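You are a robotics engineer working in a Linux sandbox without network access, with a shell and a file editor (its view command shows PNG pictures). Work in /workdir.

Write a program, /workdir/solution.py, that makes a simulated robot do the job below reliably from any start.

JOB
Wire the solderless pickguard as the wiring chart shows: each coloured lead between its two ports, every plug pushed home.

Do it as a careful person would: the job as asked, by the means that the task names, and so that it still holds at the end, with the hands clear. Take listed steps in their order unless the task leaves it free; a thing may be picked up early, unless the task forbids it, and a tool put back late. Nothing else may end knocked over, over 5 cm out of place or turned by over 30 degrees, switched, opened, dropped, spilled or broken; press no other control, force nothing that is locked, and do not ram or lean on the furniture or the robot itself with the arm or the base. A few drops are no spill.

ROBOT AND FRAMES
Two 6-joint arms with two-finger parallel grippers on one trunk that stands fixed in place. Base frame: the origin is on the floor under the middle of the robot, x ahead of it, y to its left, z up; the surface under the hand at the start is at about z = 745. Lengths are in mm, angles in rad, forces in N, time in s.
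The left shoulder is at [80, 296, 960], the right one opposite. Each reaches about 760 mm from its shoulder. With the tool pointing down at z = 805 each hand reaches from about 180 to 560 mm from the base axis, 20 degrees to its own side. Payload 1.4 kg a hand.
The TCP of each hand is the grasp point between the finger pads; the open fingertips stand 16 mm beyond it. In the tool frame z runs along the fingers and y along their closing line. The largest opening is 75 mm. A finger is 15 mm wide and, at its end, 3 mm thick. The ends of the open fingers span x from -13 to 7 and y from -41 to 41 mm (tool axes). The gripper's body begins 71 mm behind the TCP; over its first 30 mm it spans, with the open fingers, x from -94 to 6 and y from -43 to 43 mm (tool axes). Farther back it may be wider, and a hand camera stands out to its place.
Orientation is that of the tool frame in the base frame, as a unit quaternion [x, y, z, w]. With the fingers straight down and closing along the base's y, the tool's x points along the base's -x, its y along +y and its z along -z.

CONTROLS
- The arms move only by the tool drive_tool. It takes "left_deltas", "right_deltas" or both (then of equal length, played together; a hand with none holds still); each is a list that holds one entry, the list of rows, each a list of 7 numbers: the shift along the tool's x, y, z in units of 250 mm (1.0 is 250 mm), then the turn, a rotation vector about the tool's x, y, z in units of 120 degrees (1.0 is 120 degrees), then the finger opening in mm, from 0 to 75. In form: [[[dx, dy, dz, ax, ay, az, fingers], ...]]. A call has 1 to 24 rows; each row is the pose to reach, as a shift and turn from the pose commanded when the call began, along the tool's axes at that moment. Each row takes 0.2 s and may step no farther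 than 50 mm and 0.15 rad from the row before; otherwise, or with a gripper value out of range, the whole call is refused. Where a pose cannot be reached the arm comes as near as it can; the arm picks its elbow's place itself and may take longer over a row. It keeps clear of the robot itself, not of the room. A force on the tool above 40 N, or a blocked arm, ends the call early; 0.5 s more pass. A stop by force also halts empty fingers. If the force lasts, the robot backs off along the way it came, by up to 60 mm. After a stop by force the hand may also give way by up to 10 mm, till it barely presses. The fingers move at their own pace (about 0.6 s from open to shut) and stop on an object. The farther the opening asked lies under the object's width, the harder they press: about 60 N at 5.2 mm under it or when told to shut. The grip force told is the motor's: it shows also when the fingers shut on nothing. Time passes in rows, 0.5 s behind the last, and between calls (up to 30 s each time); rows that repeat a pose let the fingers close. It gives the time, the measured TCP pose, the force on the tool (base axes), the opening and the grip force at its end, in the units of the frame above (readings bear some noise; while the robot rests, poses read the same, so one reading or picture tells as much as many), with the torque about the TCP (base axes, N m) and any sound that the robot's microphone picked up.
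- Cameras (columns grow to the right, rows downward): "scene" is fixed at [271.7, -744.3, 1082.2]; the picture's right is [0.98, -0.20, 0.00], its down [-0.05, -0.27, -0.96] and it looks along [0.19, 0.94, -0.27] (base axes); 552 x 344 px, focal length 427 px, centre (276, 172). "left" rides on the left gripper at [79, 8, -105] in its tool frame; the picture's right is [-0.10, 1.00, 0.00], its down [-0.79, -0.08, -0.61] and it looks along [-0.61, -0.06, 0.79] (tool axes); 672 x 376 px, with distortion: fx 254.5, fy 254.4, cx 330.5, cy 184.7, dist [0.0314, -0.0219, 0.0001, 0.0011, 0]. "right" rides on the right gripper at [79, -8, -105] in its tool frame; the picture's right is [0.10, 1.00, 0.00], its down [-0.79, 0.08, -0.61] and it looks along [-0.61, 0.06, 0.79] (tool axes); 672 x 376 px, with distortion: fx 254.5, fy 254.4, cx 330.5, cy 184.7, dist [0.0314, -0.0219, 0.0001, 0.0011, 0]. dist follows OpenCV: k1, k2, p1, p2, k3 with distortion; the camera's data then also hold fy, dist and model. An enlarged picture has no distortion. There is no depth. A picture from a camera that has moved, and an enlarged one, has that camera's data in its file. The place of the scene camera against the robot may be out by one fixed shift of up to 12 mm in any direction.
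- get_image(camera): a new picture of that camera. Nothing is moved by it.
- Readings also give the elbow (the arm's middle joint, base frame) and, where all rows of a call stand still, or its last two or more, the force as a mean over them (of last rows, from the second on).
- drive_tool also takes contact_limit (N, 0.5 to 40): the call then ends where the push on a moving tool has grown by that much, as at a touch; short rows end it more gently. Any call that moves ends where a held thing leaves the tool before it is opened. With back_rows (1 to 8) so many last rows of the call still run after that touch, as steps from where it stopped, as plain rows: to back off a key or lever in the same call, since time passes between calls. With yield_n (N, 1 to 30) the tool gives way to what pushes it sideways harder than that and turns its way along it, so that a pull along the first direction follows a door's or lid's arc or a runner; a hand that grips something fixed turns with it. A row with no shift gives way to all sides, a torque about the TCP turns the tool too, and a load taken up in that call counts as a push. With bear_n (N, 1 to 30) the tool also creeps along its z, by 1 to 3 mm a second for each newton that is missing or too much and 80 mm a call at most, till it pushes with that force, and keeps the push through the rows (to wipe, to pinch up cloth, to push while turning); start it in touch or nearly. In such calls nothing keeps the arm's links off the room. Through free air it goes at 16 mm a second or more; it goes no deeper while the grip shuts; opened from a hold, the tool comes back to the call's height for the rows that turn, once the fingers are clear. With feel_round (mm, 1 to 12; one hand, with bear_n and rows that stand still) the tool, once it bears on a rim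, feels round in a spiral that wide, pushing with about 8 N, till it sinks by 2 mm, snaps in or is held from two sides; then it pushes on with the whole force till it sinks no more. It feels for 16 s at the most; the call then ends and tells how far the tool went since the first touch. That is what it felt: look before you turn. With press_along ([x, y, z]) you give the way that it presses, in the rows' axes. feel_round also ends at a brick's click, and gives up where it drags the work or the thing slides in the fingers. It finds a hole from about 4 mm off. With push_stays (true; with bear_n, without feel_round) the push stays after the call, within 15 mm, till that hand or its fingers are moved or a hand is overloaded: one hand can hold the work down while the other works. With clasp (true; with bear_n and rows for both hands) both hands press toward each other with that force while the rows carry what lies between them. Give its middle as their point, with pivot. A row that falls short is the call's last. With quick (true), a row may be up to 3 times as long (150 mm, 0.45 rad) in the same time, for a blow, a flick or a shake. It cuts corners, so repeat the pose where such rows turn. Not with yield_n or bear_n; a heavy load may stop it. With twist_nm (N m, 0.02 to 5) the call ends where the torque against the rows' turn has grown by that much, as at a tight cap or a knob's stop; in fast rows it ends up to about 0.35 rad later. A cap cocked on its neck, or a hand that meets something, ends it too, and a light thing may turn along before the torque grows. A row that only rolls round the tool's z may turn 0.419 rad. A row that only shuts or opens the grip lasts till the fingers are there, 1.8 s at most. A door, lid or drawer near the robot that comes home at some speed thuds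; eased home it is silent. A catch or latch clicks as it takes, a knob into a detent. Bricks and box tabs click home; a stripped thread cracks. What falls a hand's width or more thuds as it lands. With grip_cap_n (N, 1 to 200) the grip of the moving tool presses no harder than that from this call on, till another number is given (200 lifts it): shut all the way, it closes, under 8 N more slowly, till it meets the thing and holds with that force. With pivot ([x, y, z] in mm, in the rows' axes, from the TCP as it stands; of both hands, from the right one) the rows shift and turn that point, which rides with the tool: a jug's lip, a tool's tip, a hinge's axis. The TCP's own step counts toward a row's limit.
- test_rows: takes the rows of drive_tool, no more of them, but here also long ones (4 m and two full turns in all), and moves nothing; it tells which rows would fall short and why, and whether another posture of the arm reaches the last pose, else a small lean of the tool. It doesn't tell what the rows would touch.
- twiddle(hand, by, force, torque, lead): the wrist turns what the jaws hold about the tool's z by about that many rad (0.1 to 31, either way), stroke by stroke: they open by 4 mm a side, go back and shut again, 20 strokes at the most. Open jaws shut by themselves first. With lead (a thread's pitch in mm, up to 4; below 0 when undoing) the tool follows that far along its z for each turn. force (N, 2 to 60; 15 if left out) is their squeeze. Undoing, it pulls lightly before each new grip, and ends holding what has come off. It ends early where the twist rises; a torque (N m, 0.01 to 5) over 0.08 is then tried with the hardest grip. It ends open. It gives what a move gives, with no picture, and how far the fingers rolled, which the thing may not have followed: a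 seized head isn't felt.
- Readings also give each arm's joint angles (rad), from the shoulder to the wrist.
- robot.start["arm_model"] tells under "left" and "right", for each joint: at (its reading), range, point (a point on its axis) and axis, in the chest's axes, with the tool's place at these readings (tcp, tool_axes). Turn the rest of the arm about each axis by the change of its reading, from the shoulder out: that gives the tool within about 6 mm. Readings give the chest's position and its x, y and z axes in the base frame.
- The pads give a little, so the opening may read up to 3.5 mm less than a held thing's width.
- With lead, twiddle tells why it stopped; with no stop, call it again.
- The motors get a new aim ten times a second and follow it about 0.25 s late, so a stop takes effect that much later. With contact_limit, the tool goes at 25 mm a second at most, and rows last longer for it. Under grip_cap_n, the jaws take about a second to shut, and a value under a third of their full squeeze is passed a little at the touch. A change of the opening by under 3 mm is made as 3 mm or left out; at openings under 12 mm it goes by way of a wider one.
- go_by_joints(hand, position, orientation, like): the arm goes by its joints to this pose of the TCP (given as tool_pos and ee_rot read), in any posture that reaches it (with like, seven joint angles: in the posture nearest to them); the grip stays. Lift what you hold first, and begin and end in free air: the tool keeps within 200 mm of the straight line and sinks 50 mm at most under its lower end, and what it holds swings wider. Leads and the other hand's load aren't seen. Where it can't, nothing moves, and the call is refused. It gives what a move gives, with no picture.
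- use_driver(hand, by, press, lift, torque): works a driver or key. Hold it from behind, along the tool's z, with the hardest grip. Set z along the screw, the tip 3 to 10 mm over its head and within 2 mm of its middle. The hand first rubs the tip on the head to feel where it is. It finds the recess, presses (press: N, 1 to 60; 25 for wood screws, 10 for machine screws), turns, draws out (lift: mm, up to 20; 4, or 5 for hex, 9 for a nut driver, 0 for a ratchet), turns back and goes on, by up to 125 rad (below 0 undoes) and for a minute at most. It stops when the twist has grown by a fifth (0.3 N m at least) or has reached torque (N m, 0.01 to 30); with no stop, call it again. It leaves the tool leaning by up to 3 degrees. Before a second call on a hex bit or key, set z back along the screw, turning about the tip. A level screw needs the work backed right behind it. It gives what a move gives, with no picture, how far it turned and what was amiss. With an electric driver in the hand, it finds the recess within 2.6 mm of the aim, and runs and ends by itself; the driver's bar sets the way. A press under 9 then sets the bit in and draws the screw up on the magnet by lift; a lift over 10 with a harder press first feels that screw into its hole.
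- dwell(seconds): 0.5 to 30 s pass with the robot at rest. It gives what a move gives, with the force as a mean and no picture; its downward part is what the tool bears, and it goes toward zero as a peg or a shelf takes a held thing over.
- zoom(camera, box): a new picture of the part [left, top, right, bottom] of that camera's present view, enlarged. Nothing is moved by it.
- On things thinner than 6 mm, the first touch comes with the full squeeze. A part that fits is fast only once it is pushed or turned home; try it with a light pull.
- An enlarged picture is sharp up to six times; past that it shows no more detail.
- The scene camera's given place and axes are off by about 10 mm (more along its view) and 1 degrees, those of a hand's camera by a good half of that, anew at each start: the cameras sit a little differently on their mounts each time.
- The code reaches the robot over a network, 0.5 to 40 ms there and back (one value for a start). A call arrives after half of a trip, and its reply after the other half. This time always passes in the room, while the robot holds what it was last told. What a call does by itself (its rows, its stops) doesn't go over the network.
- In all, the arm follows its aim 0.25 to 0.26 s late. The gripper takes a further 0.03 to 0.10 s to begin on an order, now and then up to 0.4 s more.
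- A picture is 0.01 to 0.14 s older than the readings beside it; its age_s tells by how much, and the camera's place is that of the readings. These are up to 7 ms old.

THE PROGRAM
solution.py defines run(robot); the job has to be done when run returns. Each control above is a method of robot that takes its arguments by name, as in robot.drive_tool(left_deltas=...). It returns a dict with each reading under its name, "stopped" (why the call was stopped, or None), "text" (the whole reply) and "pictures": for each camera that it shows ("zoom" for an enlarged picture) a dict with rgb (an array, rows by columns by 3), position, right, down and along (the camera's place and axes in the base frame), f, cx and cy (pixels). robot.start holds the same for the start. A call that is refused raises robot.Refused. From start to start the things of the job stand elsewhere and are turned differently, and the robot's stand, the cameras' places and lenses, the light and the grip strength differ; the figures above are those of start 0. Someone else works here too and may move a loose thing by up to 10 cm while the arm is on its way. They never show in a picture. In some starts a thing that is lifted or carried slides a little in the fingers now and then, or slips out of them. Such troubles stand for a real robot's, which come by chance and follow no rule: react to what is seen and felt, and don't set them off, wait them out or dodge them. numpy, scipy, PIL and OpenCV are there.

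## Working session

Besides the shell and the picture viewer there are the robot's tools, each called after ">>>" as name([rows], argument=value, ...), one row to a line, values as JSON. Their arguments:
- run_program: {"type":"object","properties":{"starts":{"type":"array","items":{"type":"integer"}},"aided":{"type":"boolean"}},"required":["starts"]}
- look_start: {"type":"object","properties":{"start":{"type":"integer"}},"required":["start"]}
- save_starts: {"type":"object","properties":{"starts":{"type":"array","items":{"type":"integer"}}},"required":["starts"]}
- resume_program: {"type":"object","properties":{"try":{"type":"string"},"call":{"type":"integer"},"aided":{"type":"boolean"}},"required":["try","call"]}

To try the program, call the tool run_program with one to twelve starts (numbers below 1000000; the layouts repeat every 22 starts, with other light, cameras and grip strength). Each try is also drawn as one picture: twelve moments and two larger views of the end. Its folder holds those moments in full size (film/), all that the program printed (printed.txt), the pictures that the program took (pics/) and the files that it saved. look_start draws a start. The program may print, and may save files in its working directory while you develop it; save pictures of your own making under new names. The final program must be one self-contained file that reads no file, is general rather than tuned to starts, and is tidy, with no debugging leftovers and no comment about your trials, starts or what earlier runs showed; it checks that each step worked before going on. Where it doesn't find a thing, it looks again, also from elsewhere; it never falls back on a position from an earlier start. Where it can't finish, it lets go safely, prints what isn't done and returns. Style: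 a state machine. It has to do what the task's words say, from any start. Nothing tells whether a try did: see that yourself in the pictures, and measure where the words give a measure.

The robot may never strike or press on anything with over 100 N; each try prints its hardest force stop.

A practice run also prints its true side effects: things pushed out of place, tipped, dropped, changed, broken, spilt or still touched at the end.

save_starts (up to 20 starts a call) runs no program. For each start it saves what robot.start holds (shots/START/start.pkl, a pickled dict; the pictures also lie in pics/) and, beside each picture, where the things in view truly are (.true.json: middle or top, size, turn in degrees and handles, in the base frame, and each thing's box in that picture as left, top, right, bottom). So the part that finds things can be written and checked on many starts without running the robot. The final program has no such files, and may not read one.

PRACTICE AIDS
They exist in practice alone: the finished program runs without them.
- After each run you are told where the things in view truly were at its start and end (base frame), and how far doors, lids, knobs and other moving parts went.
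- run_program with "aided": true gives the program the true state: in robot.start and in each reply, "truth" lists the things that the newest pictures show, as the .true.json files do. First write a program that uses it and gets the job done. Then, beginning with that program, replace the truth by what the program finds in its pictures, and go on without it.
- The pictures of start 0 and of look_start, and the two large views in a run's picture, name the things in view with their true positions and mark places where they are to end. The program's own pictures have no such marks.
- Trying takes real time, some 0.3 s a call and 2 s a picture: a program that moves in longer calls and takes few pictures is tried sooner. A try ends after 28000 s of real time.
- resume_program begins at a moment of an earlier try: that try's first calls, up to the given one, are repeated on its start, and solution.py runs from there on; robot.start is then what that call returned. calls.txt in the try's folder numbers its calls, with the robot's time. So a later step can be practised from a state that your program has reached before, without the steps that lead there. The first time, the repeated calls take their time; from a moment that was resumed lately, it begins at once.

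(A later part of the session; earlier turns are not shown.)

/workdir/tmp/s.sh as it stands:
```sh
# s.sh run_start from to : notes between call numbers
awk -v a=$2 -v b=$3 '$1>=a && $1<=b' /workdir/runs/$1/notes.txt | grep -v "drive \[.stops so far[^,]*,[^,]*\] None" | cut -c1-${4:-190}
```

View /workdir/tmp/m.png

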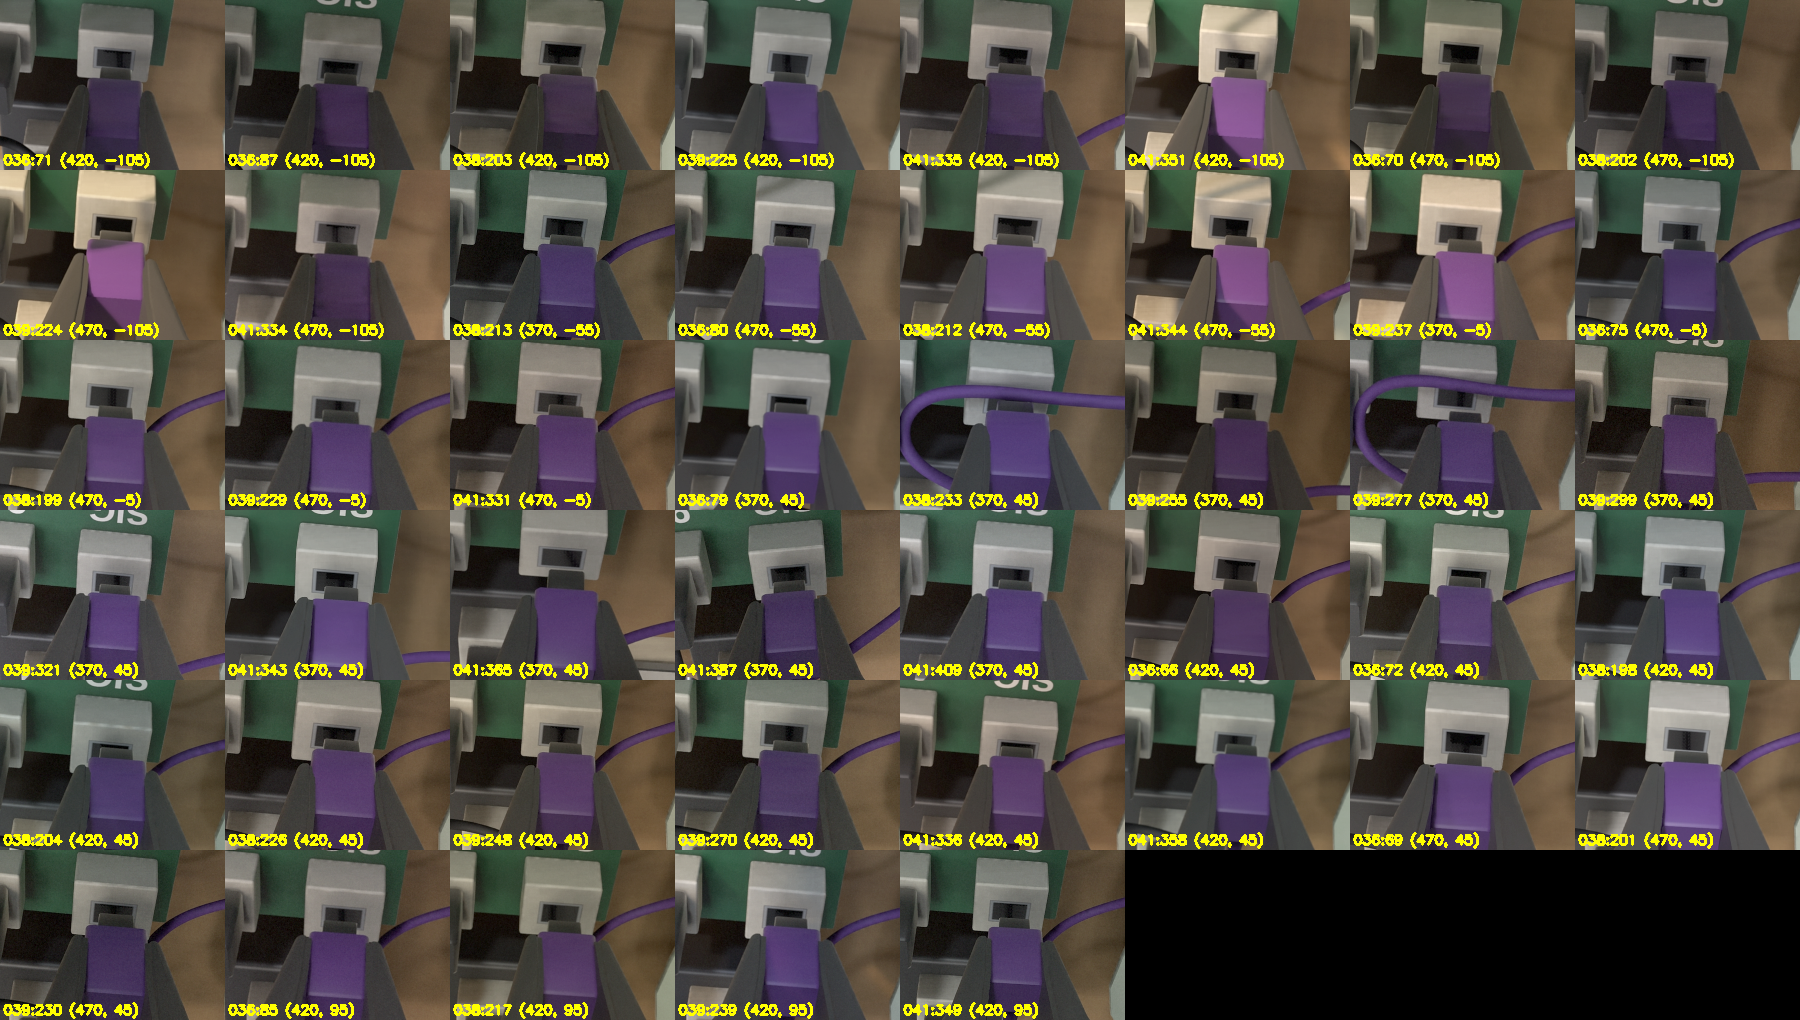

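```bash
cd /workdir/tmp; ./s.sh 041_start387 694 900 170 | grep -v "  fix \[" | grep -v "line miss"
```

```text
694 t946.6 SCENE 283
694 t946.6 ===== RECOVER purple ['VOLUME OUT', 'TREBLE IN'] real 1575 cpu 115
701 t956.7 ===== CHOOSE purple ['VOLUME OUT', 'TREBLE IN'] real 1587 cpu 115
701 t956.7 ===== TAKE purple ['VOLUME IN', 'VOLUME OUT'] real 1587 cpu 115
706 t960.8 r     standing ('purple', 1, 'VOLUME OUT') [-19.95 -52.12  57.21] up [-0.63 -0.3 ] yaw 1 share 0.72 179 [286]
710 t966.4 r drive ['heard: pop'] None F [ 0.9  0.3 -1.1] w 10.9
712 t966.4 r     held [ 2.71  0.   19.7 ] lean 10.9 a -0.0 t -1.0 score 3.55 [289]
712 t966.4 ===== LIFT purple ['VOLUME IN', 'VOLUME OUT'] real 1604 cpu 116
714 t970.9 ===== CATCH purple ['VOLUME IN', 'VOLUME OUT'] real 1613 cpu 116
717 t979.7 l     loose  [ 117.52 -181.82  471.66] up [49.78  6.79] yaw 24 share 0.81 246 [290] merit 1.23 off 124 deg [-0.53 -1.19 37.18]
717 t979.7 l      no way u=[ 0.87  0.12 -0.48] looks=1
719 t987.8 l      glide k=0 of=1 detour=0.0 margin=35
721 t994.6 ===== CATCH purple ['VOLUME IN', 'VOLUME OUT'] real 1653 cpu 121
725 t1005.4 l     loose  [ 122.84 -191.25  466.9 ] up [-29.9  -39.43] yaw -116 share 0.82 229 [291] merit 1.41 off 106 deg [28.29 39.   -9.78]
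725 t1005.4 l      arrange u=[ 0.86  0.09 -0.5 ] tool=[0.5  0.   0.87] pads=[ 0. -1. -0.] score=1.14 at=[ 405.  -95. 1090.] turn=45.0 rise=0.0 n=53
725 t1005.4 l      glide k=0 of=1 detour=0.0 margin=35
730 t1026.5 l     loose  [  39.89 -136.31  348.64] up [  3.22 -49.93] yaw -73 share 0.77 229 [292] merit 1.30 off 4 deg [ 4.16 -3.08 -5.84]
732 t1031.2 l     loose  [  37.67 -137.79  349.18] up [  2.49 -50.16] yaw -76 share 0.79 229 [293] merit 1.36 off 2 deg [-2.37 -0.3   1.29]
734 t1033.6 l     loose  [  38.13 -137.75  348.49] up [  3.55 -50.2 ] yaw -72 share 0.85 181 [294] merit 1.06 off 3 deg [ 0.44 -0.55 -0.44]
735 t1036.1 ===== EXCHANGE purple ['VOLUME IN', 'VOLUME OUT'] real 1732 cpu 134
735 t1036.1 r      glide k=0 of=53 detour=0.0 margin=18.0
737 t1045.0 l      face cost=133.63 along=[ 0.03  0.77 -0.64] leaving=[ 0.89 -0.05  0.46] n=53
737 t1045.0 l      release limit=0
739 t1047.1 l      taut pull=-0.18 F=[-0.1 -0.3  1.1] G=[ 0.  -1.4  0. ] apart=121.11
740 t1048.0 l      taut pull=0.3 F=[ 0.  -0.6  0.6] G=[-0.2 -0.1 -0.1] apart=124.47
741 t1048.9 l      taut pull=-0.15 F=[-0.5  0.   0.8] G=[ 0.7 -1.1 -0.4] apart=128.31
742 t1049.8 l      taut pull=0.64 F=[ 0.6 -0.5  1.1] G=[-0.3  0.2 -0.4] apart=132.4
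743 t1050.8 l      taut pull=0.01 F=[-0.5  0.2  0.7] G=[-0.3 -0.3 -0.3] apart=136.13
744 t1051.7 l      taut pull=0.6 F=[ 0.8 -0.5  1.5] G=[-0.4 -0.4 -0.6] apart=140.34
745 t1052.6 l      taut pull=0.32 F=[ 0.1 -0.3  1.1] G=[ 0.7 -0.6 -0.6] apart=144.38
746 t1053.5 l      taut pull=1.38 F=[ 0.3 -0.9  1.2] G=[ 0.3  0.9 -1.3] apart=147.33
747 t1054.4 l      taut pull=1.91 F=[-0.4 -1.2  1.9] G=[-0.8  1.4 -1.3] apart=149.93
748 t1055.4 l      taut pull=2.6 F=[-0.3 -2.   2.3] G=[-0.5  1.3 -2.2] apart=150.98
749 t1056.3 l      taut pull=3.08 F=[-0.6 -2.4  3.5] G=[-0.5  1.4 -1.9] apart=152.04
751 t1056.3 l      tight pics=[295, 296]
755 t1062.0 l      glide k=0 of=1 detour=0.0 margin=35
757 t1068.8 ===== CATCH purple ['VOLUME IN', 'VOLUME OUT'] real 1795 cpu 134
760 t1075.6 l     loose  [  81.87 -152.88  441.71] up [53.95  5.39] yaw -153 share 0.83 239 [297] merit 1.53 off 126 deg [ -9.06  17.37 -14.53]
760 t1075.6 l      no way u=[ 0.94 -0.12  0.32] looks=1
762 t1083.4 l      glide k=0 of=1 detour=0.0 margin=35
764 t1090.2 ===== CATCH purple ['VOLUME IN', 'VOLUME OUT'] real 1828 cpu 140
768 t1101.0 l     loose  [ 134.26 -199.4   448.98] up [-54.39  -7.39] yaw 23 share 0.94 231 [298] merit 1.78 off 59 deg [ 27.36  16.09 -13.73]
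768 t1101.0 l      arrange u=[ 0.95 -0.08  0.29] tool=[ 0. -1.  0.] pads=[ 0. -0. -1.] score=1.14 at=[ 405.  -95. 1090.] turn=0.0 rise=0.0 n=70
768 t1101.0 l      glide k=0 of=1 detour=0.0 margin=35
773 t1122.2 l     loose  [  44.89 -146.81  341.6 ] up [-54.39  -6.57] yaw 28 share 0.92 250 [299] merit 1.46 off 2 deg [ 0.69 -5.1  -3.64]
775 t1128.0 l     loose  [  42.65 -146.    341.03] up [-54.23  -6.75] yaw 31 share 0.78 256 [300] merit 1.39 off 1 deg [-1.99  0.06 -1.44]
777 t1130.8 l     loose  [  42.11 -145.59  341.14] up [-54.81  -5.25] yaw 22 share 0.80 202 [301] merit 1.31 off 4 deg [-0.49  0.35 -0.33]
778 t1134.0 ===== EXCHANGE purple ['VOLUME IN', 'VOLUME OUT'] real 1902 cpu 154
778 t1134.0 r      glide k=0 of=38 detour=0.0 margin=18.0
780 t1144.5 l      face cost=60.53 along=[ 0.27  0.42 -0.87] leaving=[ 0.98 -0.18  0.05] n=38
780 t1144.5 l      release limit=15
782 t1146.6 l      taut pull=0.04 F=[ 0.3 -0.2  0.7] G=[-0.8 -2.4 -1.7] apart=122.43
783 t1147.5 l      taut pull=0.33 F=[-0.3  0.3  0.5] G=[-0.1 -2.1 -2.3] apart=126.57
784 t1148.4 l      taut pull=0.83 F=[-0.2 -1.4  0.7] G=[-0.5 -2.  -2.5] apart=130.42
785 t1149.3 l      taut pull=0.4 F=[ 0.  -0.7  0.3] G=[-0.3 -1.5 -2. ] apart=135.64
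786 t1150.3 l      taut pull=-0.02 F=[0.3 0.  1.3] G=[ 0.3 -1.3 -0.2] apart=138.73
787 t1151.2 l      taut pull=-0.29 F=[ 0.3 -0.7 -0.6] G=[-0.5 -1.  -1.2] apart=143.01
788 t1152.1 l      taut pull=-0.22 F=[-0.8 -0.5 -0.2] G=[-0.5 -1.7 -1.1] apart=146.43
789 t1153.0 l      taut pull=1.56 F=[-1.4 -0.3  2.5] G=[-0.6 -1.2 -2.2] apart=148.11
790 t1154.0 l      taut pull=1.34 F=[-1.1 -0.8  1.8] G=[-0.5 -0.6 -1.9] apart=149.27
791 t1154.9 l      taut pull=1.35 F=[-0.5 -0.2  1.5] G=[ 1.8  2.7 -0.4] apart=149.22
792 t1155.8 l      taut pull=2.17 F=[-1.4 -0.9  2.3] G=[ 0.5  2.2 -1.5] apart=150.82
793 t1156.8 l      taut pull=3.51 F=[-1.2 -1.4  3.7] G=[ 1.9  2.6 -2.4] apart=152.25
795 t1156.8 l      tight pics=[302, 303]
799 t1162.7 l      glide k=0 of=1 detour=0.0 margin=35
801 t1169.4 ===== CATCH purple ['VOLUME IN', 'VOLUME OUT'] real 1962 cpu 156
804 t1176.9 l     loose  [  86.86 -143.15  439.95] up [ 18.12 -53.12] yaw 133 share 0.85 253 [304] merit 1.49 off 158 deg [  0.1   19.13 -18.44]
804 t1176.9 l      no way u=[ 0.98 -0.09  0.2 ] looks=1
806 t1186.3 l      glide k=0 of=1 detour=0.0 margin=35
808 t1193.1 ===== CATCH purple ['VOLUME IN', 'VOLUME OUT'] real 2001 cpu 163
812 t1204.0 l     loose  [ 129.45 -207.1   446.17] up [-16.36  53.33] yaw -56 share 0.99 213 [305] merit 1.80 off 28 deg [ 19.32  13.48 -15.14]
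814 t1210.9 l     loose  [ 129.14 -207.26  445.33] up [-15.37  53.49] yaw -57 share 0.94 219 [306] merit 1.48 off 1 deg [-0.37 -0.7  -0.45]
816 t1213.9 l     loose  [ 129.25 -207.81  445.27] up [-15.55  53.52] yaw -56 share 0.98 217 [307] merit 1.48 off 0 deg [-0.05 -0.38  0.41]
818 t1217.4 l     loose  [ 130.74 -205.21  446.31] up [-15.54  53.62] yaw -55 share 1.00 215 [308] merit 1.48 off 0 deg [ 2.18  2.03 -1.09]
820 t1220.9 l     loose  [ 130.68 -205.31  446.75] up [-15.65  53.57] yaw -55 share 1.00 217 [309] merit 1.49 off 0 deg [-0.07  0.31  0.32]
822 t1223.9 l     held [ 1.92  0.   20.21] lean 11.7 a -0.6 t 0.5 score 3.44 [310]
822 t1223.9 ===== LOWER purple ['VOLUME IN', 'VOLUME OUT'] real 2059 cpu 175
822 t1223.9 r      glide k=0 of=1 detour=0.0 margin=18.0
829 t1235.9 ===== SEAT purple ['VOLUME IN', 'VOLUME OUT'] real 2088 cpu 175
829 t1235.9 r      carry tilt=0 stops=0 of=0
834 t1239.3 r     held [ 2.87  0.   19.82] lean 10.9 a 0.2 t 0.0 score 3.43 [316]
838 t1248.9 r drive ['heard: snap'] None F [-0.4 -1.6 15.1] w 10.9
839 t1250.0 r      push depth=19.0 force=18.8 snapped=True
842 t1251.0 r     held [ 2.94  0.   19.8 ] lean 11.4 a -0.0 t 0.5 score 2.96 [318]
842 t1251.0 r      sunk nose=[ 0.18  0.15 -7.5 ] F=[ 0.  -0.6  8.5]
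844 t1253.9 ===== SEAT purple ['VOLUME IN', 'VOLUME OUT'] real 2125 cpu 176
846 t1257.2 l      carry tilt=0 stops=0 of=0
851 t1262.4 l     held [ 2.09  0.   20.33] lean 11.7 a 0.2 t 0.0 score 2.92 [322]
854 t1264.6 l     held [ 1.92  0.   20.21] lean 11.7 a -0.2 t 0.0 score 3.20 [324]
857 t1271.9 l drive ['heard: snap'] None F [-1.2  1.4 15.4] w 10.9
858 t1272.8 l      push depth=19.0 force=21.8 snapped=True
861 t1273.8 l     held [ 2.08  0.   20.26] lean 12.2 a 0.1 t 0.5 score 2.79 [326]
861 t1273.8 l      sunk nose=[-0.19 -0.2  -7.23] F=[-2.9  1.8  8.4]
863 t1277.5 ===== CHOOSE purple ['VOLUME IN', 'VOLUME OUT'] real 2168 cpu 177
863 t1277.5 ===== WALK purple ['VOLUME IN', 'VOLUME OUT'] real 2168 cpu 177
868 t1279.8 l     standing ('purple', 1, 'VOLUME OUT') [-19.97 -51.88  56.64] up [-0.64 -0.68] yaw 1 share 0.77 179 [329]
872 t1285.5 l drive ['heard: pop'] None F [ 0.8  0.3 -1. ] w 10.9
874 t1285.5 l     held [ 2.79  0.   21.14] lean 11.1 a -0.0 t -1.0 score 3.55 [332]
874 t1285.5 ===== SEAT purple ['JACK SIG', 'VOLUME OUT'] real 2184 cpu 178
875 t1285.5 l      carry tilt=0 stops=7 of=7
881 t1297.0 l     held [ 2.79  0.   21.14] lean 11.1 a -0.0 t 0.0 score 3.28 [336]
884 t1299.3 l     held [ 3.09  0.   21.15] lean 12.6 a 0.1 t 1.5 score 3.50 [338]
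889 t1308.9 l drive ['heard: snap'] None F [-1.6  2.7 18.1] w 10.9
889 t1308.9 l      push depth=21.27 force=18.0 snapped=True
892 t1310.0 l     held [ 2.86  0.   21.13] lean 11.6 a -0.1 t -1.0 score 3.01 [340]
892 t1310.0 l      sunk nose=[ 0.47 -0.17 -7.6 ] F=[-2.8  2.5  3.2]
894 t1313.3 ===== CHOOSE purple ['JACK SIG', 'VOLUME OUT'] real 2245 cpu 180
894 t1313.3 ===== WALK purple ['JACK SIG', 'VOLUME OUT'] real 2245 cpu 180
899 t1315.9 l     standing ('purple', 1, 'VOLUME IN') [-20.04 -23.96  57.26] up [-0.84 -0.51] yaw 0 share 0.73 179 [343]
```

```bash
cd /workdir/runs; for d in 041_start*; do echo "== $d"; grep -E "TROUBLE|passed its limit|blocked" $d/notes.txt | cut -c1-220; done
```

```text
== 041_start331
== 041_start334
650 t864.2 l drive ['heard: snap', 'stopped in row 3 (left hand): the force on the tool passed its limit at 40 N (the readings are from after the stop); the commanded pose is now the measured one'] stopped in row 3 (left
== 041_start335
== 041_start336
== 041_start343
== 041_start344
== 041_start349
== 041_start351
== 041_start358
== 041_start365
38 t54.3 !!!!! TROUBLE the right camera does not recognise the board
== 041_start387
320 t455.9 l drive ['heard: snap', 'stopped in row 3 (left hand): the force on the tool passed its limit at 40 N (the readings are from after the stop); the commanded pose is now the measured one'] stopped in row 3 (left
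508 t713.2 !!!!! TROUBLE the purple plug does not go into JACK SIG
598 t828.6 r drive ['stopped in row 18 (right hand): the force on the tool passed its limit at 40 N (the readings are from after the stop); the commanded pose is now the measured one'] stopped in row 18 (right hand): the
598 t828.6 !!!!! TROUBLE stopped in row 18 (right hand): the force on the tool passed its limit at 40 N (the readings are from after the stop); the commanded pose is now the measured one
693 t946.6 !!!!! TROUBLE the purple plug does not go into TREBLE IN
== 041_start409
```

```bash
cd /workdir/runs; for d in 03[6-9]_start* 04*_start*; do s=${d#*start}; s=${s%%_*}; if [ $((s % 22)) -eq 13 ] || [ $((s % 22)) -eq 6 ]; then echo "== $d $((s % 22))"; grep -E "standing \('(purple|red)', -?1, 'rack" $d/notes.txt | cut -c1-170 | grep -v "share 0.[5-9]"; grep -E "FETCH" $d/notes.txt | head -2; fi; done 2>/dev/null
```

```text
== 036_start101 13
347 t464.8 r     standing ('purple', 1, 'rack -80 -319') [ -80.24 -317.25   13.65] up [-0.78  8.62] yaw -2 share 0.09 179 [145]
350 t465.8 r     standing ('purple', 1, 'rack -80 -319') [ -78.81 -317.49   14.15] up [1.05 0.65] yaw -0 share 0.11 179 [147]
355 t470.0 r     standing ('purple', -1, 'rack +80 -319') [  81.38 -319.01   15.14] up [-7.63 -0.2 ] yaw -180 share 0.23 162 [150]
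358 t471.1 r     standing ('purple', -1, 'rack +80 -319') [  80.71 -317.54   14.27] up [-3.36  0.45] yaw 180 share 0.26 179 [152]
358 t471.1 ===== FETCH purple ['VOLUME OUT', 'JACK SIG'] real 995 cpu 52
== 036_start72 6
708 t896.3 l     standing ('red', 1, 'rack -80 +319') [-79.32 317.69  14.07] up [ 0.49 -0.16] yaw 0 share 0.14 179 [264]
711 t897.4 l     standing ('red', 1, 'rack -80 +319') [-78.99 317.56  14.09] up [0.67 0.07] yaw -0 share 0.15 162 [266]
== 036_start79 13
358 t460.8 r     standing ('purple', 1, 'rack -80 -319') [ -79.03 -317.46   14.1 ] up [0.67 0.46] yaw 0 share 0.13 179 [152]
361 t461.8 r     standing ('purple', 1, 'rack -80 -319') [ -79.36 -317.54   14.49] up [4.15 1.88] yaw -1 share 0.12 179 [154]
366 t465.9 r     standing ('purple', -1, 'rack +80 -319') [  80.04 -318.41   16.31] up [-10.68   1.28] yaw 179 share 0.25 179 [157]
369 t466.9 r     standing ('purple', -1, 'rack +80 -319') [  80.85 -318.22   14.85] up [-5.99  0.59] yaw 179 share 0.26 179 [159]
369 t466.9 ===== FETCH purple ['VOLUME OUT', 'JACK SIG'] real 982 cpu 52
== 036_start94 6
176 t234.5 l     standing ('red', 1, 'rack -80 +319') [-79.67 317.55  14.05] up [ 0.26 -0.52] yaw 0 share 0.14 179 [73]
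179 t235.7 l     standing ('red', 1, 'rack -80 +319') [-79.99 317.53  14.01] up [-0.03 -0.  ] yaw 0 share 0.14 179 [75]
== 037_start116 6
17 t14.8 l     standing ('red', 1, 'rack -80 +319') [-79.   317.62  14.11] up [ 0.65 -0.22] yaw 0 share 0.14 179 [9]
20 t15.9 l     standing ('red', 1, 'rack -80 +319') [-78.92 317.57  14.1 ] up [0.66 0.18] yaw -0 share 0.15 179 [11]
== 037_start123 13
15 t12.1 r     standing ('purple', 1, 'rack -80 -319') [ -77.72 -313.34   15.13] up [6.13 3.41] yaw -20 share 0.25 179 [8]
18 t13.2 r     standing ('purple', 1, 'rack -80 -319') [ -78.91 -317.57   14.12] up [0.76 0.81] yaw -0 share 0.11 179 [10]
23 t17.6 r     standing ('purple', -1, 'rack +80 -319') [  80.91 -317.6    15.55] up [-8.78  0.77] yaw 180 share 0.25 179 [13]
26 t18.6 r     standing ('purple', -1, 'rack +80 -319') [  81.57 -317.51   14.42] up [-3.77  0.55] yaw 180 share 0.26 179 [15]
26 t18.6 ===== FETCH purple ['VOLUME OUT', 'JACK SIG'] real 37 cpu 4
== 037_start138 6
17 t14.6 l     standing ('red', 1, 'rack -80 +319') [-78.98 317.52  14.11] up [ 0.71 -0.55] yaw 1 share 0.14 179 [9]
20 t15.7 l     standing ('red', 1, 'rack -80 +319') [-78.9  317.51  14.11] up [ 0.7  -0.32] yaw 0 share 0.14 179 [11]
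== 037_start145 13
15 t12.1 r     standing ('purple', 1, 'rack -80 -319') [ -78.69 -317.5    14.15] up [0.88 0.2 ] yaw -0 share 0.12 179 [8]
18 t13.4 r     standing ('purple', 1, 'rack -80 -319') [ -78.96 -317.55   14.12] up [0.73 0.6 ] yaw -0 share 0.13 179 [10]
23 t17.6 r     standing ('purple', -1, 'rack +80 -319') [  80.45 -318.8    14.08] up [-1.15  0.48] yaw 159 share 0.04 179 [13]
26 t18.7 r     standing ('purple', -1, 'rack +80 -319') [  81.11 -318.04   14.12] up [0.77 0.27] yaw 180 share 0.15 179 [15]
26 t18.7 ===== FETCH purple ['VOLUME OUT', 'JACK SIG'] real 36 cpu 4
== 037_start160 6
17 t15.3 l     standing ('red', 1, 'rack -80 +319') [-79.13 317.63  14.1 ] up [ 0.61 -0.05] yaw 0 share 0.14 179 [9]
20 t16.3 l     standing ('red', 1, 'rack -80 +319') [-78.94 317.53  14.11] up [ 0.71 -0.19] yaw 0 share 0.14 179 [11]
== 037_start167 13
15 t12.2 r     standing ('purple', 1, 'rack -80 -319') [ -78.4  -317.48   14.18] up [1.02 0.91] yaw -0 share 0.12 179 [8]
18 t13.3 r     standing ('purple', 1, 'rack -80 -319') [ -78.5  -317.44   14.16] up [0.92 0.18] yaw 0 share 0.12 179 [10]
23 t17.5 r     standing ('purple', -1, 'rack +80 -319') [  81.07 -318.18   14.13] up [0.79 0.83] yaw 179 share 0.14 179 [13]
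26 t18.6 r     standing ('purple', -1, 'rack +80 -319') [  80.28 -318.08   16.23] up [-10.05   1.13] yaw 179 share 0.25 179 [15]
26 t18.6 ===== FETCH purple ['VOLUME OUT', 'JACK SIG'] real 34 cpu 4
== 037_start182 6
17 t14.8 l     standing ('red', 1, 'rack -80 +319') [-78.91 317.71  14.12] up [ 0.73 -0.29] yaw 0 share 0.15 179 [9]
20 t16.0 l     standing ('red', 1, 'rack -80 +319') [-78.86 317.55  14.12] up [ 0.73 -0.34] yaw 0 share 0.14 179 [11]
== 037_start189 13
15 t12.6 r     standing ('purple', 1, 'rack -80 -319') [ -78.93 -317.51   14.11] up [0.72 0.21] yaw 0 share 0.13 179 [8]
18 t13.7 r     standing ('purple', 1, 'rack -80 -319') [ -78.93 -317.53   14.11] up [0.7  0.27] yaw -0 share 0.12 179 [10]
23 t18.0 r     standing ('purple', -1, 'rack +80 -319') [  81.44 -317.36   14.18] up [ 0.93 -0.94] yaw -179 share 0.17 162 [13]
26 t19.1 r     standing ('purple', -1, 'rack +80 -319') [  79.99 -317.53   17.17] up [-12.18   1.03] yaw 179 share 0.25 179 [15]
26 t19.1 ===== FETCH purple ['VOLUME OUT', 'JACK SIG'] real 34 cpu 4
== 038_start204 6
187 t259.9 l     standing ('red', 1, 'rack -80 +319') [-78.88 317.71  14.12] up [ 0.78 -0.62] yaw 1 share 0.14 179 [76]
190 t261.0 l     standing ('red', 1, 'rack -80 +319') [-78.9  317.62  14.12] up [ 0.76 -0.76] yaw 0 share 0.14 179 [78]
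== 038_start211 13
338 t473.2 r     standing ('purple', 1, 'rack -80 -319') [ -77.82 -318.99   14.2 ] up [1.1  0.08] yaw 1 share 0.08 162 [141]
341 t474.2 r     standing ('purple', 1, 'rack -80 -319') [ -78.85 -317.49   14.15] up [1.41 0.46] yaw 0 share 0.12 179 [143]
346 t478.1 r     standing ('purple', -1, 'rack +80 -319') [  80.47 -319.12   14.07] up [-0.8   0.84] yaw 179 share 0.27 179 [146]
349 t479.1 r     standing ('purple', -1, 'rack +80 -319') [  80.98 -318.4    14.15] up [1.53 0.72] yaw 179 share 0.26 179 [148]
349 t479.1 ===== FETCH purple ['VOLUME OUT', 'JACK SIG'] real 861 cpu 77
== 038_start226 6
170 t234.3 l     standing ('red', 1, 'rack -80 +319') [-79.54 317.66  14.06] up [ 0.33 -0.07] yaw -0 share 0.14 179 [69]
173 t235.3 l     standing ('red', 1, 'rack -80 +319') [-79.06 317.66  14.11] up [0.62 0.13] yaw -0 share 0.14 179 [71]
== 038_start233 13
346 t483.1 r     standing ('purple', 1, 'rack -80 -319') [ -77.36 -313.31   15.86] up [4.58 5.11] yaw -22 share 0.16 179 [146]
349 t484.2 r     standing ('purple', 1, 'rack -80 -319') [ -78.84 -317.54   14.12] up [0.7  0.17] yaw 0 share 0.12 179 [148]
354 t488.1 r     standing ('purple', -1, 'rack +80 -319') [  80.55 -317.46   14.1 ] up [1.25 0.49] yaw 180 share 0.18 179 [151]
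357 t489.1 r     standing ('purple', -1, 'rack +80 -319') [  81.32 -317.62   15.16] up [-7.11  0.94] yaw 180 share 0.26 179 [153]
357 t489.1 ===== FETCH purple ['VOLUME OUT', 'JACK SIG'] real 895 cpu 80
== 039_start248 6
170 t237.3 l     standing ('red', 1, 'rack -80 +319') [-78.9  317.64  14.12] up [0.74 0.06] yaw 0 share 0.14 179 [71]
173 t238.3 l     standing ('red', 1, 'rack -80 +319') [-78.92 317.54  14.11] up [0.72 0.08] yaw 0 share 0.14 179 [73]
== 039_start255 13
366 t501.6 r     standing ('purple', 1, 'rack -80 -319') [ -78.87 -317.53   14.13] up [0.78 0.54] yaw -0 share 0.13 179 [155]
369 t502.7 r     standing ('purple', 1, 'rack -80 -319') [ -78.75 -311.9    16.08] up [ 7.22 -3.07] yaw -20 share 0.35 179 [157]
374 t506.7 r     standing ('purple', -1, 'rack +80 -319') [  80.91 -318.38   14.12] up [0.72 0.56] yaw 179 share 0.15 179 [160]
377 t507.8 r     standing ('purple', -1, 'rack +80 -319') [  80.28 -318.22   16.09] up [-9.62  1.24] yaw 179 share 0.25 179 [162]
377 t507.8 ===== FETCH purple ['VOLUME OUT', 'JACK SIG'] real 814 cpu 75
== 039_start270 6
175 t242.3 l     standing ('red', 1, 'rack -80 +319') [-78.9  317.74  14.13] up [ 0.78 -0.19] yaw 0 share 0.14 179 [73]
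178 t243.3 l     standing ('red', 1, 'rack -80 +319') [-78.87 317.68  14.13] up [0.73 0.41] yaw 0 share 0.14 179 [75]
== 039_start277 13
355 t495.4 r     standing ('purple', 1, 'rack -80 -319') [ -78.83 -317.53   14.13] up [0.77 0.25] yaw 0 share 0.13 179 [149]
358 t496.4 r     standing ('purple', 1, 'rack -80 -319') [ -76.95 -316.79   12.21] up [-0.56  0.43] yaw -0 share 0.13 179 [151]
363 t500.3 r     standing ('purple', -1, 'rack +80 -319') [  79.69 -318.58   16.61] up [-11.33   1.38] yaw 179 share 0.25 179 [154]
366 t501.3 r     standing ('purple', -1, 'rack +80 -319') [  80.91 -318.41   14.79] up [-5.76  0.76] yaw 179 share 0.26 179 [156]
366 t501.3 ===== FETCH purple ['VOLUME OUT', 'JACK SIG'] real 853 cpu 80
== 039_start299 13
345 t477.3 r     standing ('purple', 1, 'rack -80 -319') [ -78.99 -317.57   14.12] up [0.73 0.59] yaw -0 share 0.13 179 [144]
348 t478.3 r     standing ('purple', 1, 'rack -80 -319') [ -78.96 -317.56   14.11] up [0.69 0.06] yaw -0 share 0.13 179 [146]
353 t482.2 r     standing ('purple', -1, 'rack +80 -319') [  80.98 -318.38   14.09] up [0.69 0.76] yaw 179 share 0.17 162 [149]
356 t483.2 r     standing ('purple', -1, 'rack +80 -319') [  80.01 -318.25   16.36] up [-10.34   1.17] yaw 179 share 0.25 179 [151]
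356 t483.2 ===== FETCH purple ['VOLUME OUT', 'JACK SIG'] real 807 cpu 75
== 039_start321 13
338 t459.5 r     standing ('purple', 1, 'rack -80 -319') [ -78.48 -317.47   14.15] up [0.91 0.03] yaw 0 share 0.12 179 [142]
341 t460.5 r     standing ('purple', 1, 'rack -80 -319') [ -78.41 -313.45   14.39] up [2.58 4.28] yaw -20 share 0.18 179 [144]
346 t464.4 r     standing ('purple', -1, 'rack +80 -319') [  81.37 -321.29   13.68] up [-1.48 -0.21] yaw -180 share 0.26 179 [147]
349 t465.4 r     standing ('purple', -1, 'rack +80 -319') [  81.57 -317.43   14.24] up [-2.42  0.29] yaw 180 share 0.26 179 [149]
349 t465.4 ===== FETCH purple ['VOLUME OUT', 'JACK SIG'] real 790 cpu 69
== 040_start255 13
== 041_start336 6
178 t245.6 l     standing ('red', 1, 'rack -80 +319') [-78.76 320.34  13.98] up [1.05 2.23] yaw -2 share 0.12 179 [73]
181 t246.6 l     standing ('red', 1, 'rack -80 +319') [-78.89 317.58  14.12] up [0.74 0.01] yaw 0 share 0.14 179 [75]
== 041_start343 13
357 t499.9 r     standing ('purple', 1, 'rack -80 -319') [ -78.95 -317.56   14.12] up [0.76 0.46] yaw -1 share 0.13 179 [149]
360 t500.9 r     standing ('purple', 1, 'rack -80 -319') [ -78.97 -317.53   14.1 ] up [0.71 0.49] yaw -0 share 0.13 179 [151]
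365 t504.9 r     standing ('purple', -1, 'rack +80 -319') [  80.   -319.07   14.  ] up [ 0.11 -0.39] yaw -163 share 0.02 179 [154]
368 t505.9 r     standing ('purple', -1, 'rack +80 -319') [  78.71 -318.29   18.06] up [-14.3    0.79] yaw 180 share 0.28 162 [156]
368 t505.9 ===== FETCH purple ['VOLUME OUT', 'JACK SIG'] real 797 cpu 80
== 041_start358 6
171 t241.0 l     standing ('red', 1, 'rack -80 +319') [-82.41 316.65  13.71] up [-1.22 -1.92] yaw 12 share 0.04 179 [69]
174 t242.1 l     standing ('red', 1, 'rack -80 +319') [-78.39 317.61  14.17] up [0.97 0.17] yaw 0 share 0.14 179 [71]
== 041_start365 13
354 t490.3 r     standing ('purple', 1, 'rack -80 -319') [ -78.56 -317.49   14.16] up [0.92 0.18] yaw -0 share 0.14 179 [149]
357 t491.3 r     standing ('purple', 1, 'rack -80 -319') [ -78.96 -317.55   14.11] up [0.7 0.4] yaw 0 share 0.13 179 [151]
362 t495.3 r     standing ('purple', -1, 'rack +80 -319') [  80.78 -318.77   14.1 ] up [0.64 0.8 ] yaw 179 share 0.15 179 [154]
365 t496.3 r     standing ('purple', -1, 'rack +80 -319') [  79.65 -318.64   16.77] up [-11.83   1.18] yaw 179 share 0.25 179 [156]
365 t496.3 ===== FETCH purple ['VOLUME OUT', 'JACK SIG'] real 756 cpu 80
== 041_start387 13
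351 t493.0 r     standing ('purple', 1, 'rack -80 -319') [ -78.96 -317.55   14.12] up [0.73 0.34] yaw -0 share 0.14 179 [145]
354 t494.0 r     standing ('purple', 1, 'rack -80 -319') [ -79.03 -312.08   16.32] up [ 8.76 -2.8 ] yaw -16 share 0.45 179 [147]
== 041_start409 13
346 t486.5 r     standing ('purple', 1, 'rack -80 -319') [ -78.14 -317.79   14.19] up [0.32 9.76] yaw -4 share 0.15 179 [143]
349 t487.6 r     standing ('purple', 1, 'rack -80 -319') [ -76.79 -313.95   15.33] up [7.15 4.74] yaw -18 share 0.16 179 [145]
354 t491.5 r     standing ('purple', -1, 'rack +80 -319') [  80.76 -318.87   14.31] up [-3.68  0.91] yaw 179 share 0.32 162 [148]
357 t492.5 r     standing ('purple', -1, 'rack +80 -319') [  80.84 -319.07   14.13] up [1.55 0.4 ] yaw 179 share 0.31 162 [150]
357 t492.5 ===== FETCH purple ['VOLUME OUT', 'JACK SIG'] real 763 cpu 77
```

```bash
cd /workdir; cat dev/pair.py
```

```text
from skills import *

# ---------------------------------------------------------------------------
# Taking both plugs of a lead, one in each hand
# ---------------------------------------------------------------------------

APART = 104.0
OVERBEND = 18.0
CATCH_PLACES = ((405, 95, 1090), (455, 25, 1090), (470, 110, 1180), (480, 20, 1170), (450, 110, 1250), (400, 20, 1250),
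                (420, 110, 1330), (390, 20, 1330), (400, 90, 1400))
SQUARE_HOLDS = [upright_hold(lean) for lean in LEANS[::2]]
MAKESHIFT_HOLDS = [turn("z", roll) @ upright_hold(lean) for roll in (0, 180) for lean in range(60, 181, 30)]
MAKESHIFT_HOLDS += [shift(*PADS) @ turn("z", roll) @ turn("x", side) @ shift(0, 0, -5) for roll in (0, 180) for side in (90, -90)]


def lift_clear(hand, centre=None):
    """Raise the held plug, in an arc about the other end of its cord if that is known, till that end hangs free."""
    start = hand.pose
    boot, lean = apply(start @ hand.hold, BOOT), np.degrees(np.arctan2(start[0, 2], -start[2, 2]))
    if boot[2] > 250:
        return
    centre = boot * (1, 1, 0) + 26 * UP if centre is None else centre
    out, poses = (boot - centre) * (1, 1, 0), []
    for k, (a, radius) in enumerate(((15, 141), (30, 138), (45, 136), (62, 135), (70, 175))):
        place = centre + unit(out) * min(np.linalg.norm(out), radius * np.cos(a * DEGREE))
        place[2] = max(boot[2], centre[2] + radius * np.sin(a * DEGREE))
        poses.append(shift(*(place - boot)) @ blend(start, pointing(start[:3, 3], lean + 15), k / 5))
    hand.go(poses, pace=12)
    hand.go([pointing(poses[-1][:3, 3] + 70 * UP, lean + 27)], pace=20)


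def present(holder, looks):
    """Hold the lead high, with the fingers level and the cord leaving toward the other arm; for every second look, away."""
    s, flip = holder.side, -1 if looks % 2 else 1
    pose = pointing((0, 0, 0), 78) @ turn("z", -78 * s * flip * np.sign(holder.hold[0, 0]))
    back = -(turn("z", -58 * s) @ pose @ holder.hold)[:3, 0]
    heading = -s * np.clip(s * np.degrees(np.arctan2(back[1], back[0])), 0, 64)
    pose = holder.bench.base @ shift(460, 150 * s, 1320 - 40 * (looks // 2 % 2)) @ turn("z", heading) @ pose
    holder.go(holder.swing(holder.pose, pose))


def hanging_from(holder):
    """The usual frame of the plug that hangs from a held one: its top faces the other arm."""
    boot = apply(holder.pose @ holder.hold, BOOT + (26, 0, -21)) - (CORD - 22) * UP
    top = -(holder.bench.base @ turn("z", 46 * holder.side))[:3, 0]
    return frame(np.c_[UP, np.cross(top, UP), top], boot) @ shift(*-BOOT)


def sight_hanging(hand, plug, usual, lean):
    """Bring the free hand before the hanging plug, and find that. A lead that lay loose may hang in any way."""
    trust = 0.12 if hand.other.square and plug.facing < 0 else 0.03
    for back, reach in ((70, 34), (120, 62)):
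        hand.go([usual @ inv(upright_hold(lean)) @ shift(0, 0, -back)], 50, pace=40)
        seen = sight_loose(hand, plug.colour, usual, reach, 180, trust)
        if seen is not None:
            return seen
    raise Trouble(f"the {plug.colour} plug is not seen hanging from its cord")


def turned_toward(a, b, degrees):
    """Direction a, turned by so much toward direction b."""
    return Rot.from_rotvec(unit(np.cross(a, b)) * degrees * DEGREE).apply(a)


def overbent(hanging):
    """The direction in which to draw a plug's cord to undo a kink behind it: a little beyond straight, as it springs back."""
    return turned_toward(STRAIGHT, hanging, -min(OVERBEND, np.degrees(np.arccos(min(1, hanging @ STRAIGHT)))))


def stances(holder, hanging):
    """Ways to take a hanging plug to a place for catching. High up, the holder has to raise its fingers for that.

    Gives the holder's pose with the fingers raised, and the motions open to it from there, each with its merit.
    """
    boot, axis = apply(holder.pose @ holder.hold, BOOT), unit(np.cross(holder.pose[:3, 2], UP))
    places = apply(holder.bench.base, np.array(CATCH_PLACES) * (1, holder.side, 1))
    motions = [(degrees, shift(*place) @ turn("z", degrees) @ shift(*-apply(hanging, MIDDLE)))
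               for place, degrees in product(places, range(-105, 106, 15))]
    for rise in (0, 17, -17, 34, 51):
        pose = about(boot, frame(Rot.from_rotvec(axis * rise * DEGREE).as_matrix())) @ holder.pose
        rooms = [holder.room(motion @ pose) for _, motion in motions]
        yield pose, [(min(room, 0.3) - abs(degrees) / 1000 - abs(rise) / 300, motion)
                     for room, (degrees, motion) in zip(rooms, motions) if room > 0.08]
        motions = [option for room, option in zip(rooms, motions) if room < 0.2]


def arrangements(hand, hanging, holds):
    """Ways to get one of the holds on a plug that hangs askew: the merit, the plug's motion, the holder's pose and the hold."""
    up = hanging[2, :3]
    for (holding, motions), hold in product(stances(hand.other, hanging), holds):
        opening, poses = width_in(hold) + 24, [hanging @ inv(hold) @ shift(0, 0, -back) for back in (0, 70)]
        ways = [up] if is_square(hold) else [up, overbent(up)]
        cord = apply(hold, np.vstack([BOOT + np.outer(range(40, 120, 10), way) for way in ways]))
        slack = cdist(cord, hand_points(opening)).min()
        for merit, motion in motions if slack > 12 else ():
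            room = min(hand.room(motion @ poses[0]), 0.5)
            if room > 0.1 and hand.room(motion @ poses[1]) > 0.05:
                clear = min(6 + slack, *(gap(hand, motion @ pose, opening, motion @ holding) for pose in poses))
                merit += room + min(clear, 40) / 100 - is_square(hold) * abs(lean_of(hold) - 24) / 100
                if clear > MIN_GAP:
                    yield merit, motion, motion @ holding, hold


def arrange(hand, hanging, options):
    """Move the lead and bring the free hand before its hanging plug. Gives the plug's frame, and the hold to take."""
    _, motion, holding, hold = max(options, key=lambda option: option[0])
    hand.bench.note('arrange', hand, u=hanging[2, :3], tool=hold[2, :3], pads=hold[1, :3], score=_, at=apply(inv(hand.bench.base) @ motion @ hanging, MIDDLE), turn=untwist(motion)[5] / DEGREE, rise=angle(holding, motion @ hand.other.pose), n=len(options))  # DEV
    holder, goal = hand.other, motion @ hanging @ inv(hold) @ shift(0, 0, -70)
    rest(hand)
    holder.go(holder.swing(holder.pose, holding), pace=20)
    hand.go([*hand.swing(hand.pose, goal @ shift(0, 0, -30)), goal], width_in(hold) + 24, pace=35)
    return motion @ hanging, hold


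def close_in(hand, plug, seen, pose_for, opening):
    """Bring the pads round a free plug by sight; pose_for(frame) gives the tool's pose for that. Gives the plug's frame."""
    for step in range(8):
        goal = pose_for(seen)
        miss = apply(inv(hand.pose) @ goal, PADS) - PADS
        if (np.abs(miss) < ((2.0, 3.0, 1.3) if step < 4 else (3.5, 5.0, 4.0))).all():
            break
        if step < 2:
            hand.go([goal @ shift(0, 0, -30 * (step == 0))], opening, pace=12)
        else:
            hand.creep(hand.pose @ shift(*miss))
        again = sight_loose(hand, plug.colour, seen, 11, 40, 0.14)
        if again is not None and angle(again, seen) < 50:
            seen = again
        elif step == 0:
            raise Trouble(f"the {plug.colour} plug is not found again from close by")
    return seen


def catch(hand, plug, lean):
    """Grip the plug that hangs from the other hand, and tell whether it hung within reach.

    It is gripped from its top; only after several looks does a makeshift hold do.
    """
    expected, hold = hanging_from(hand.other), upright_hold(lean)
    plug.looks += 1
    seen = sight_hanging(hand, plug, expected, lean)
    for _ in range(3):
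        pose = seen @ inv(hold)
        if angle(seen, expected) < 40 and hand.room(pose) > 0.02 and gap(hand, pose, width_in(hold) + 24) > 0:
            break
        options = list(arrangements(hand, seen, SQUARE_HOLDS))
        if not options and plug.looks > 1:
            options = list(arrangements(hand, seen, MAKESHIFT_HOLDS))
        if not options:
            hand.bench.note('no way', hand, u=seen[2, :3], looks=plug.looks)  # DEV
            return False
        expected, hold = arrange(hand, seen, options)
        seen = sight_loose(hand, plug.colour, expected, 28, 180, 0.06)
        if seen is None:
            raise Trouble(f"the {plug.colour} plug is lost from sight")
    seen = close_in(hand, plug, seen, lambda seen: seen @ inv(hold), width_in(hold) + 24)
    shut_on(hand, plug, seen, is_square(hold))
    plug.facing, plug.hanging, plug.looks = 1, seen[2, :3], 0
    if hand.square:
        hand.close = hand.shot(NOSE_VIEW, 5.5)
        sight_held(hand)
    return True


def poses_to_point(hand, leaving, place, along):
    """Poses that bring the held plug's boot to a place, and one of its directions along another."""
    boot = hand.hold @ shift(*BOOT)
    start = hand.pose @ boot
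    least = Rot.align_vectors([along], [start[:3, :3] @ leaving])[0]
    turns = [Rot.from_rotvec(along * spin * DEGREE) * least for spin in range(-180, 180, 30)]
    poses = [frame(R.as_matrix() @ start[:3, :3], place) @ inv(boot) for R in turns]
    return [pose for pose in poses if hand.room(pose) > 0.15]


def face_each_other(giver, leaving, kept_leaving, detours):
    """Bring the hands side by side, so that each plug has the other in a given direction of its own.

    Gives the direction toward the giver's plug; None if the arms cannot do it.
    """
    keeper, base, options = giver.other, giver.bench.base, []
    middle = apply(base, (430, 0, 1120))
    for dip, heading in product((60, 40, 20, 0), (-30, 0, 30, 60)):
        along = (base @ turn("z", (90 + heading) * giver.side) @ turn("y", dip))[:3, 0]
        for kept, given in product(poses_to_point(keeper, kept_leaving, middle - 62 * along, along),
                                   poses_to_point(giver, leaving, middle + 62 * along, -along)):
            if gap(giver, given, 30, kept) > MIN_GAP + 3:
                cost = angle(keeper.pose, kept) + angle(giver.pose, given) - 2 * dip
                options.append((cost, along, {keeper: kept, giver: given}))
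    options.sort(key=lambda option: option[0])
    chosen = glide([goals for *_, goals in options], detours) if options else None
    chosen is None or giver.bench.note('face', giver, cost=options[chosen][0], along=options[chosen][1], leaving=leaving, n=len(options))  # DEV
    return None if chosen is None else options[chosen][1]


def tauten(hand, along):
    """Draw a hand away from the other till the cord between them pulls, and come back a little."""
    to_aim = lambda mm: shift(*(hand.read[:3, :3] @ hand.pose[:3, :3].T @ along * mm)) @ hand.aim
    pull = lambda: (hand.other.force - hand.force) @ (inv(hand.bench.base)[:3, :3] @ along) / 2
    hand.settle()
    slack = pull()
    for _ in range(14):
        play({hand: [to_aim(2), to_aim(4)]})
        hand.bench.note('taut', hand, pull=pull() - slack, F=hand.force, G=hand.other.force, apart=np.linalg.norm(apply(hand.pose @ hand.hold, BOOT) - apply(hand.other.pose @ hand.other.hold, BOOT)))  # DEV
        if pull() - slack > 3:
            break
    hand.bench.note('tight', hand, pics=[hand.other.shot((0, 0, 60), 1.5).picture['index'], hand.shot(NOSE_VIEW, 2.5).picture['index']])  # DEV
    play(rows_through({hand: [to_aim(-25)]}, 5))


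def eased(hand, direction, limit):
    """A direction of the held plug, turned by up to `limit` degrees away from the gripper's body."""
    ahead = hand.hold[2, :3]
    return turned_toward(direction, ahead, np.clip(np.degrees(np.arccos(direction @ ahead)) - 45, 0, limit))


def give_up_hold(giver):
    """Let a plug go, to hang from the other hand. The cord is first drawn straight behind it, as nearly as the arms allow."""
    for limit, detours in ((0, 0), (15, 0), (0, 150), (15, 150), (30, 150), (50, 300)):
        leaving = eased(giver, overbent(giver.plug.hanging), limit), eased(giver.other, STRAIGHT, 20 + limit)
        along = face_each_other(giver, *leaving, detours)
        if along is not None:
            giver.bench.note('release', giver, limit=limit)  # DEV
            tauten(giver, along)
            break
    giver.grip(giver.width + 30)
    withdraw(giver)


def part_hands(upper, lower):
    """Take the hands from one above the other to side by side. Tells whether there was a way."""
    s, base = upper.side, upper.bench.base
    goals = {upper: base @ pointing((460, 135 * s, 1220), 65, -25 * s) @ turn("z", 10 * s),
             lower: base @ pointing((460, 40 * s, 1160), 85, 40 * s)}
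    return glide([goals], 600) is not None


def bring_down(first, hole):
    """Take both plugs down to the board: the first hand's over the hole, the other's beside it."""
    second = first.other
    pose = lambda hand, place, tilt: shift(*(HOLES[hole] + place)) @ turn("x", -tilt * hand.side) @ inv(hand.hold)
    for swing in np.radians((0, 20, 40)):
        x, y = -APART * np.sin(swing), APART * np.cos(swing) * second.side
        waiting = pose(second, (x, y, 80), 26), pose(second, (x, y, 50), 32)
        if min(map(second.room, waiting)) > 0.08:
            break
    go_together({first: [pose(first, 75 * UP, 12)], second: [waiting[0]]})
    second.fix()
    first.fix()
    go_together({first: [pose(first, 24 * UP, 0)], second: [waiting[1]]})
    first.fix()


def lay_down(hand):
    """Let go of a plug from just above the board, or above the free front of its base if it is held high."""
    place = (hand.pose @ hand.hold)[:3, 3]
    if place[2] > TRAVEL:
        place[:2] = -105, 70 + 45 * hand.side
        hand.go([grasp_pose(place * (1, 1, 0), 40, 250)])
    place[2] = hand.bench.clear_height([place], 30)[0] + NOSE + 6
    hand.go([grasp_pose(place, 20)], pace=15)
    withdraw(hand)


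# ---------------------------------------------------------------------------
# Picking up a plug that lies loose
# ---------------------------------------------------------------------------


def opening_for(pose, lying):
    return min(width_in(inv(pose) @ lying) + 13, 44)


def top_grasps(hands, lying):
    """Ways to grip a lying plug from above, across two flat sides: the cost of each, the hand and its pose."""
    middle, bench = apply(lying, MIDDLE), hands[0].bench
    for axis, lean in product((*lying[:3, 1:3].T, *-lying[:3, 1:3].T), (0, 12, 24)):
        yaw = np.degrees(np.arctan2(-axis[0], axis[1]))
        pose = shift(*middle) @ turn("y", -lean) @ pointing((0, 0, 0), 0, yaw) @ shift(0, 0, -12)
        skew = np.degrees(np.arccos(min(1, pose[:3, 1] @ axis)))
        hull = apply(pose, hand_points(opening_for(pose, lying)))
        lift = max(0, (bench.clear_height(hull, 2) + 1.5 - hull[:, 2]).max())
        pose = shift(0, 0, lift) @ pose
        for hand in hands if skew < 35 and lift < 5 else ():
            room = min(0.3, *(hand.room(pose @ shift(0, 0, -back)) for back in (0, 50)))
            aside = apply(inv(bench.base), middle)[1] * hand.side
            if room > 0.06:
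                yield lift + skew / 8 + abs(yaw) / 60 - 5 * room - aside / 200 - 3 * is_square(inv(pose) @ lying), hand, pose


def loose_plugs(hand, colour):
    """The frames of the plugs of a colour that lie in the hand's view."""
    hand.fix()
    found = [sight_loose(hand, colour, shift(*(place - MIDDLE)), 14, 180, 0) for place in patches(hand, colour)]
    return [lying for lying in found if lying is not None]


def pick_up(hand, plug, lying, pose):
    """Grip a lying plug, for which a tool pose has been chosen from afar."""
    travel(hand, pose @ shift(0, 0, -50), opening_for(pose, lying))
    hand.fix()
    lying = sight_loose(hand, plug.colour, lying, 18, 180, 0.03)
    grasps = [] if lying is None else list(top_grasps([hand], lying))
    if not grasps:
        raise Trouble(f"the {plug.colour} plug cannot be gripped where it lies")
    pose = min(grasps, key=lambda option: option[0] + angle(option[2], pose) / 30)[2]
    pose_for = lambda seen: shift(*(apply(seen, MIDDLE) - apply(lying, MIDDLE))) @ pose
    seen = close_in(hand, plug, lying, pose_for, opening_for(pose, lying))
    shut_on(hand, plug, seen, is_square(inv(pose) @ lying) and is_square(inv(hand.pose) @ seen))
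```

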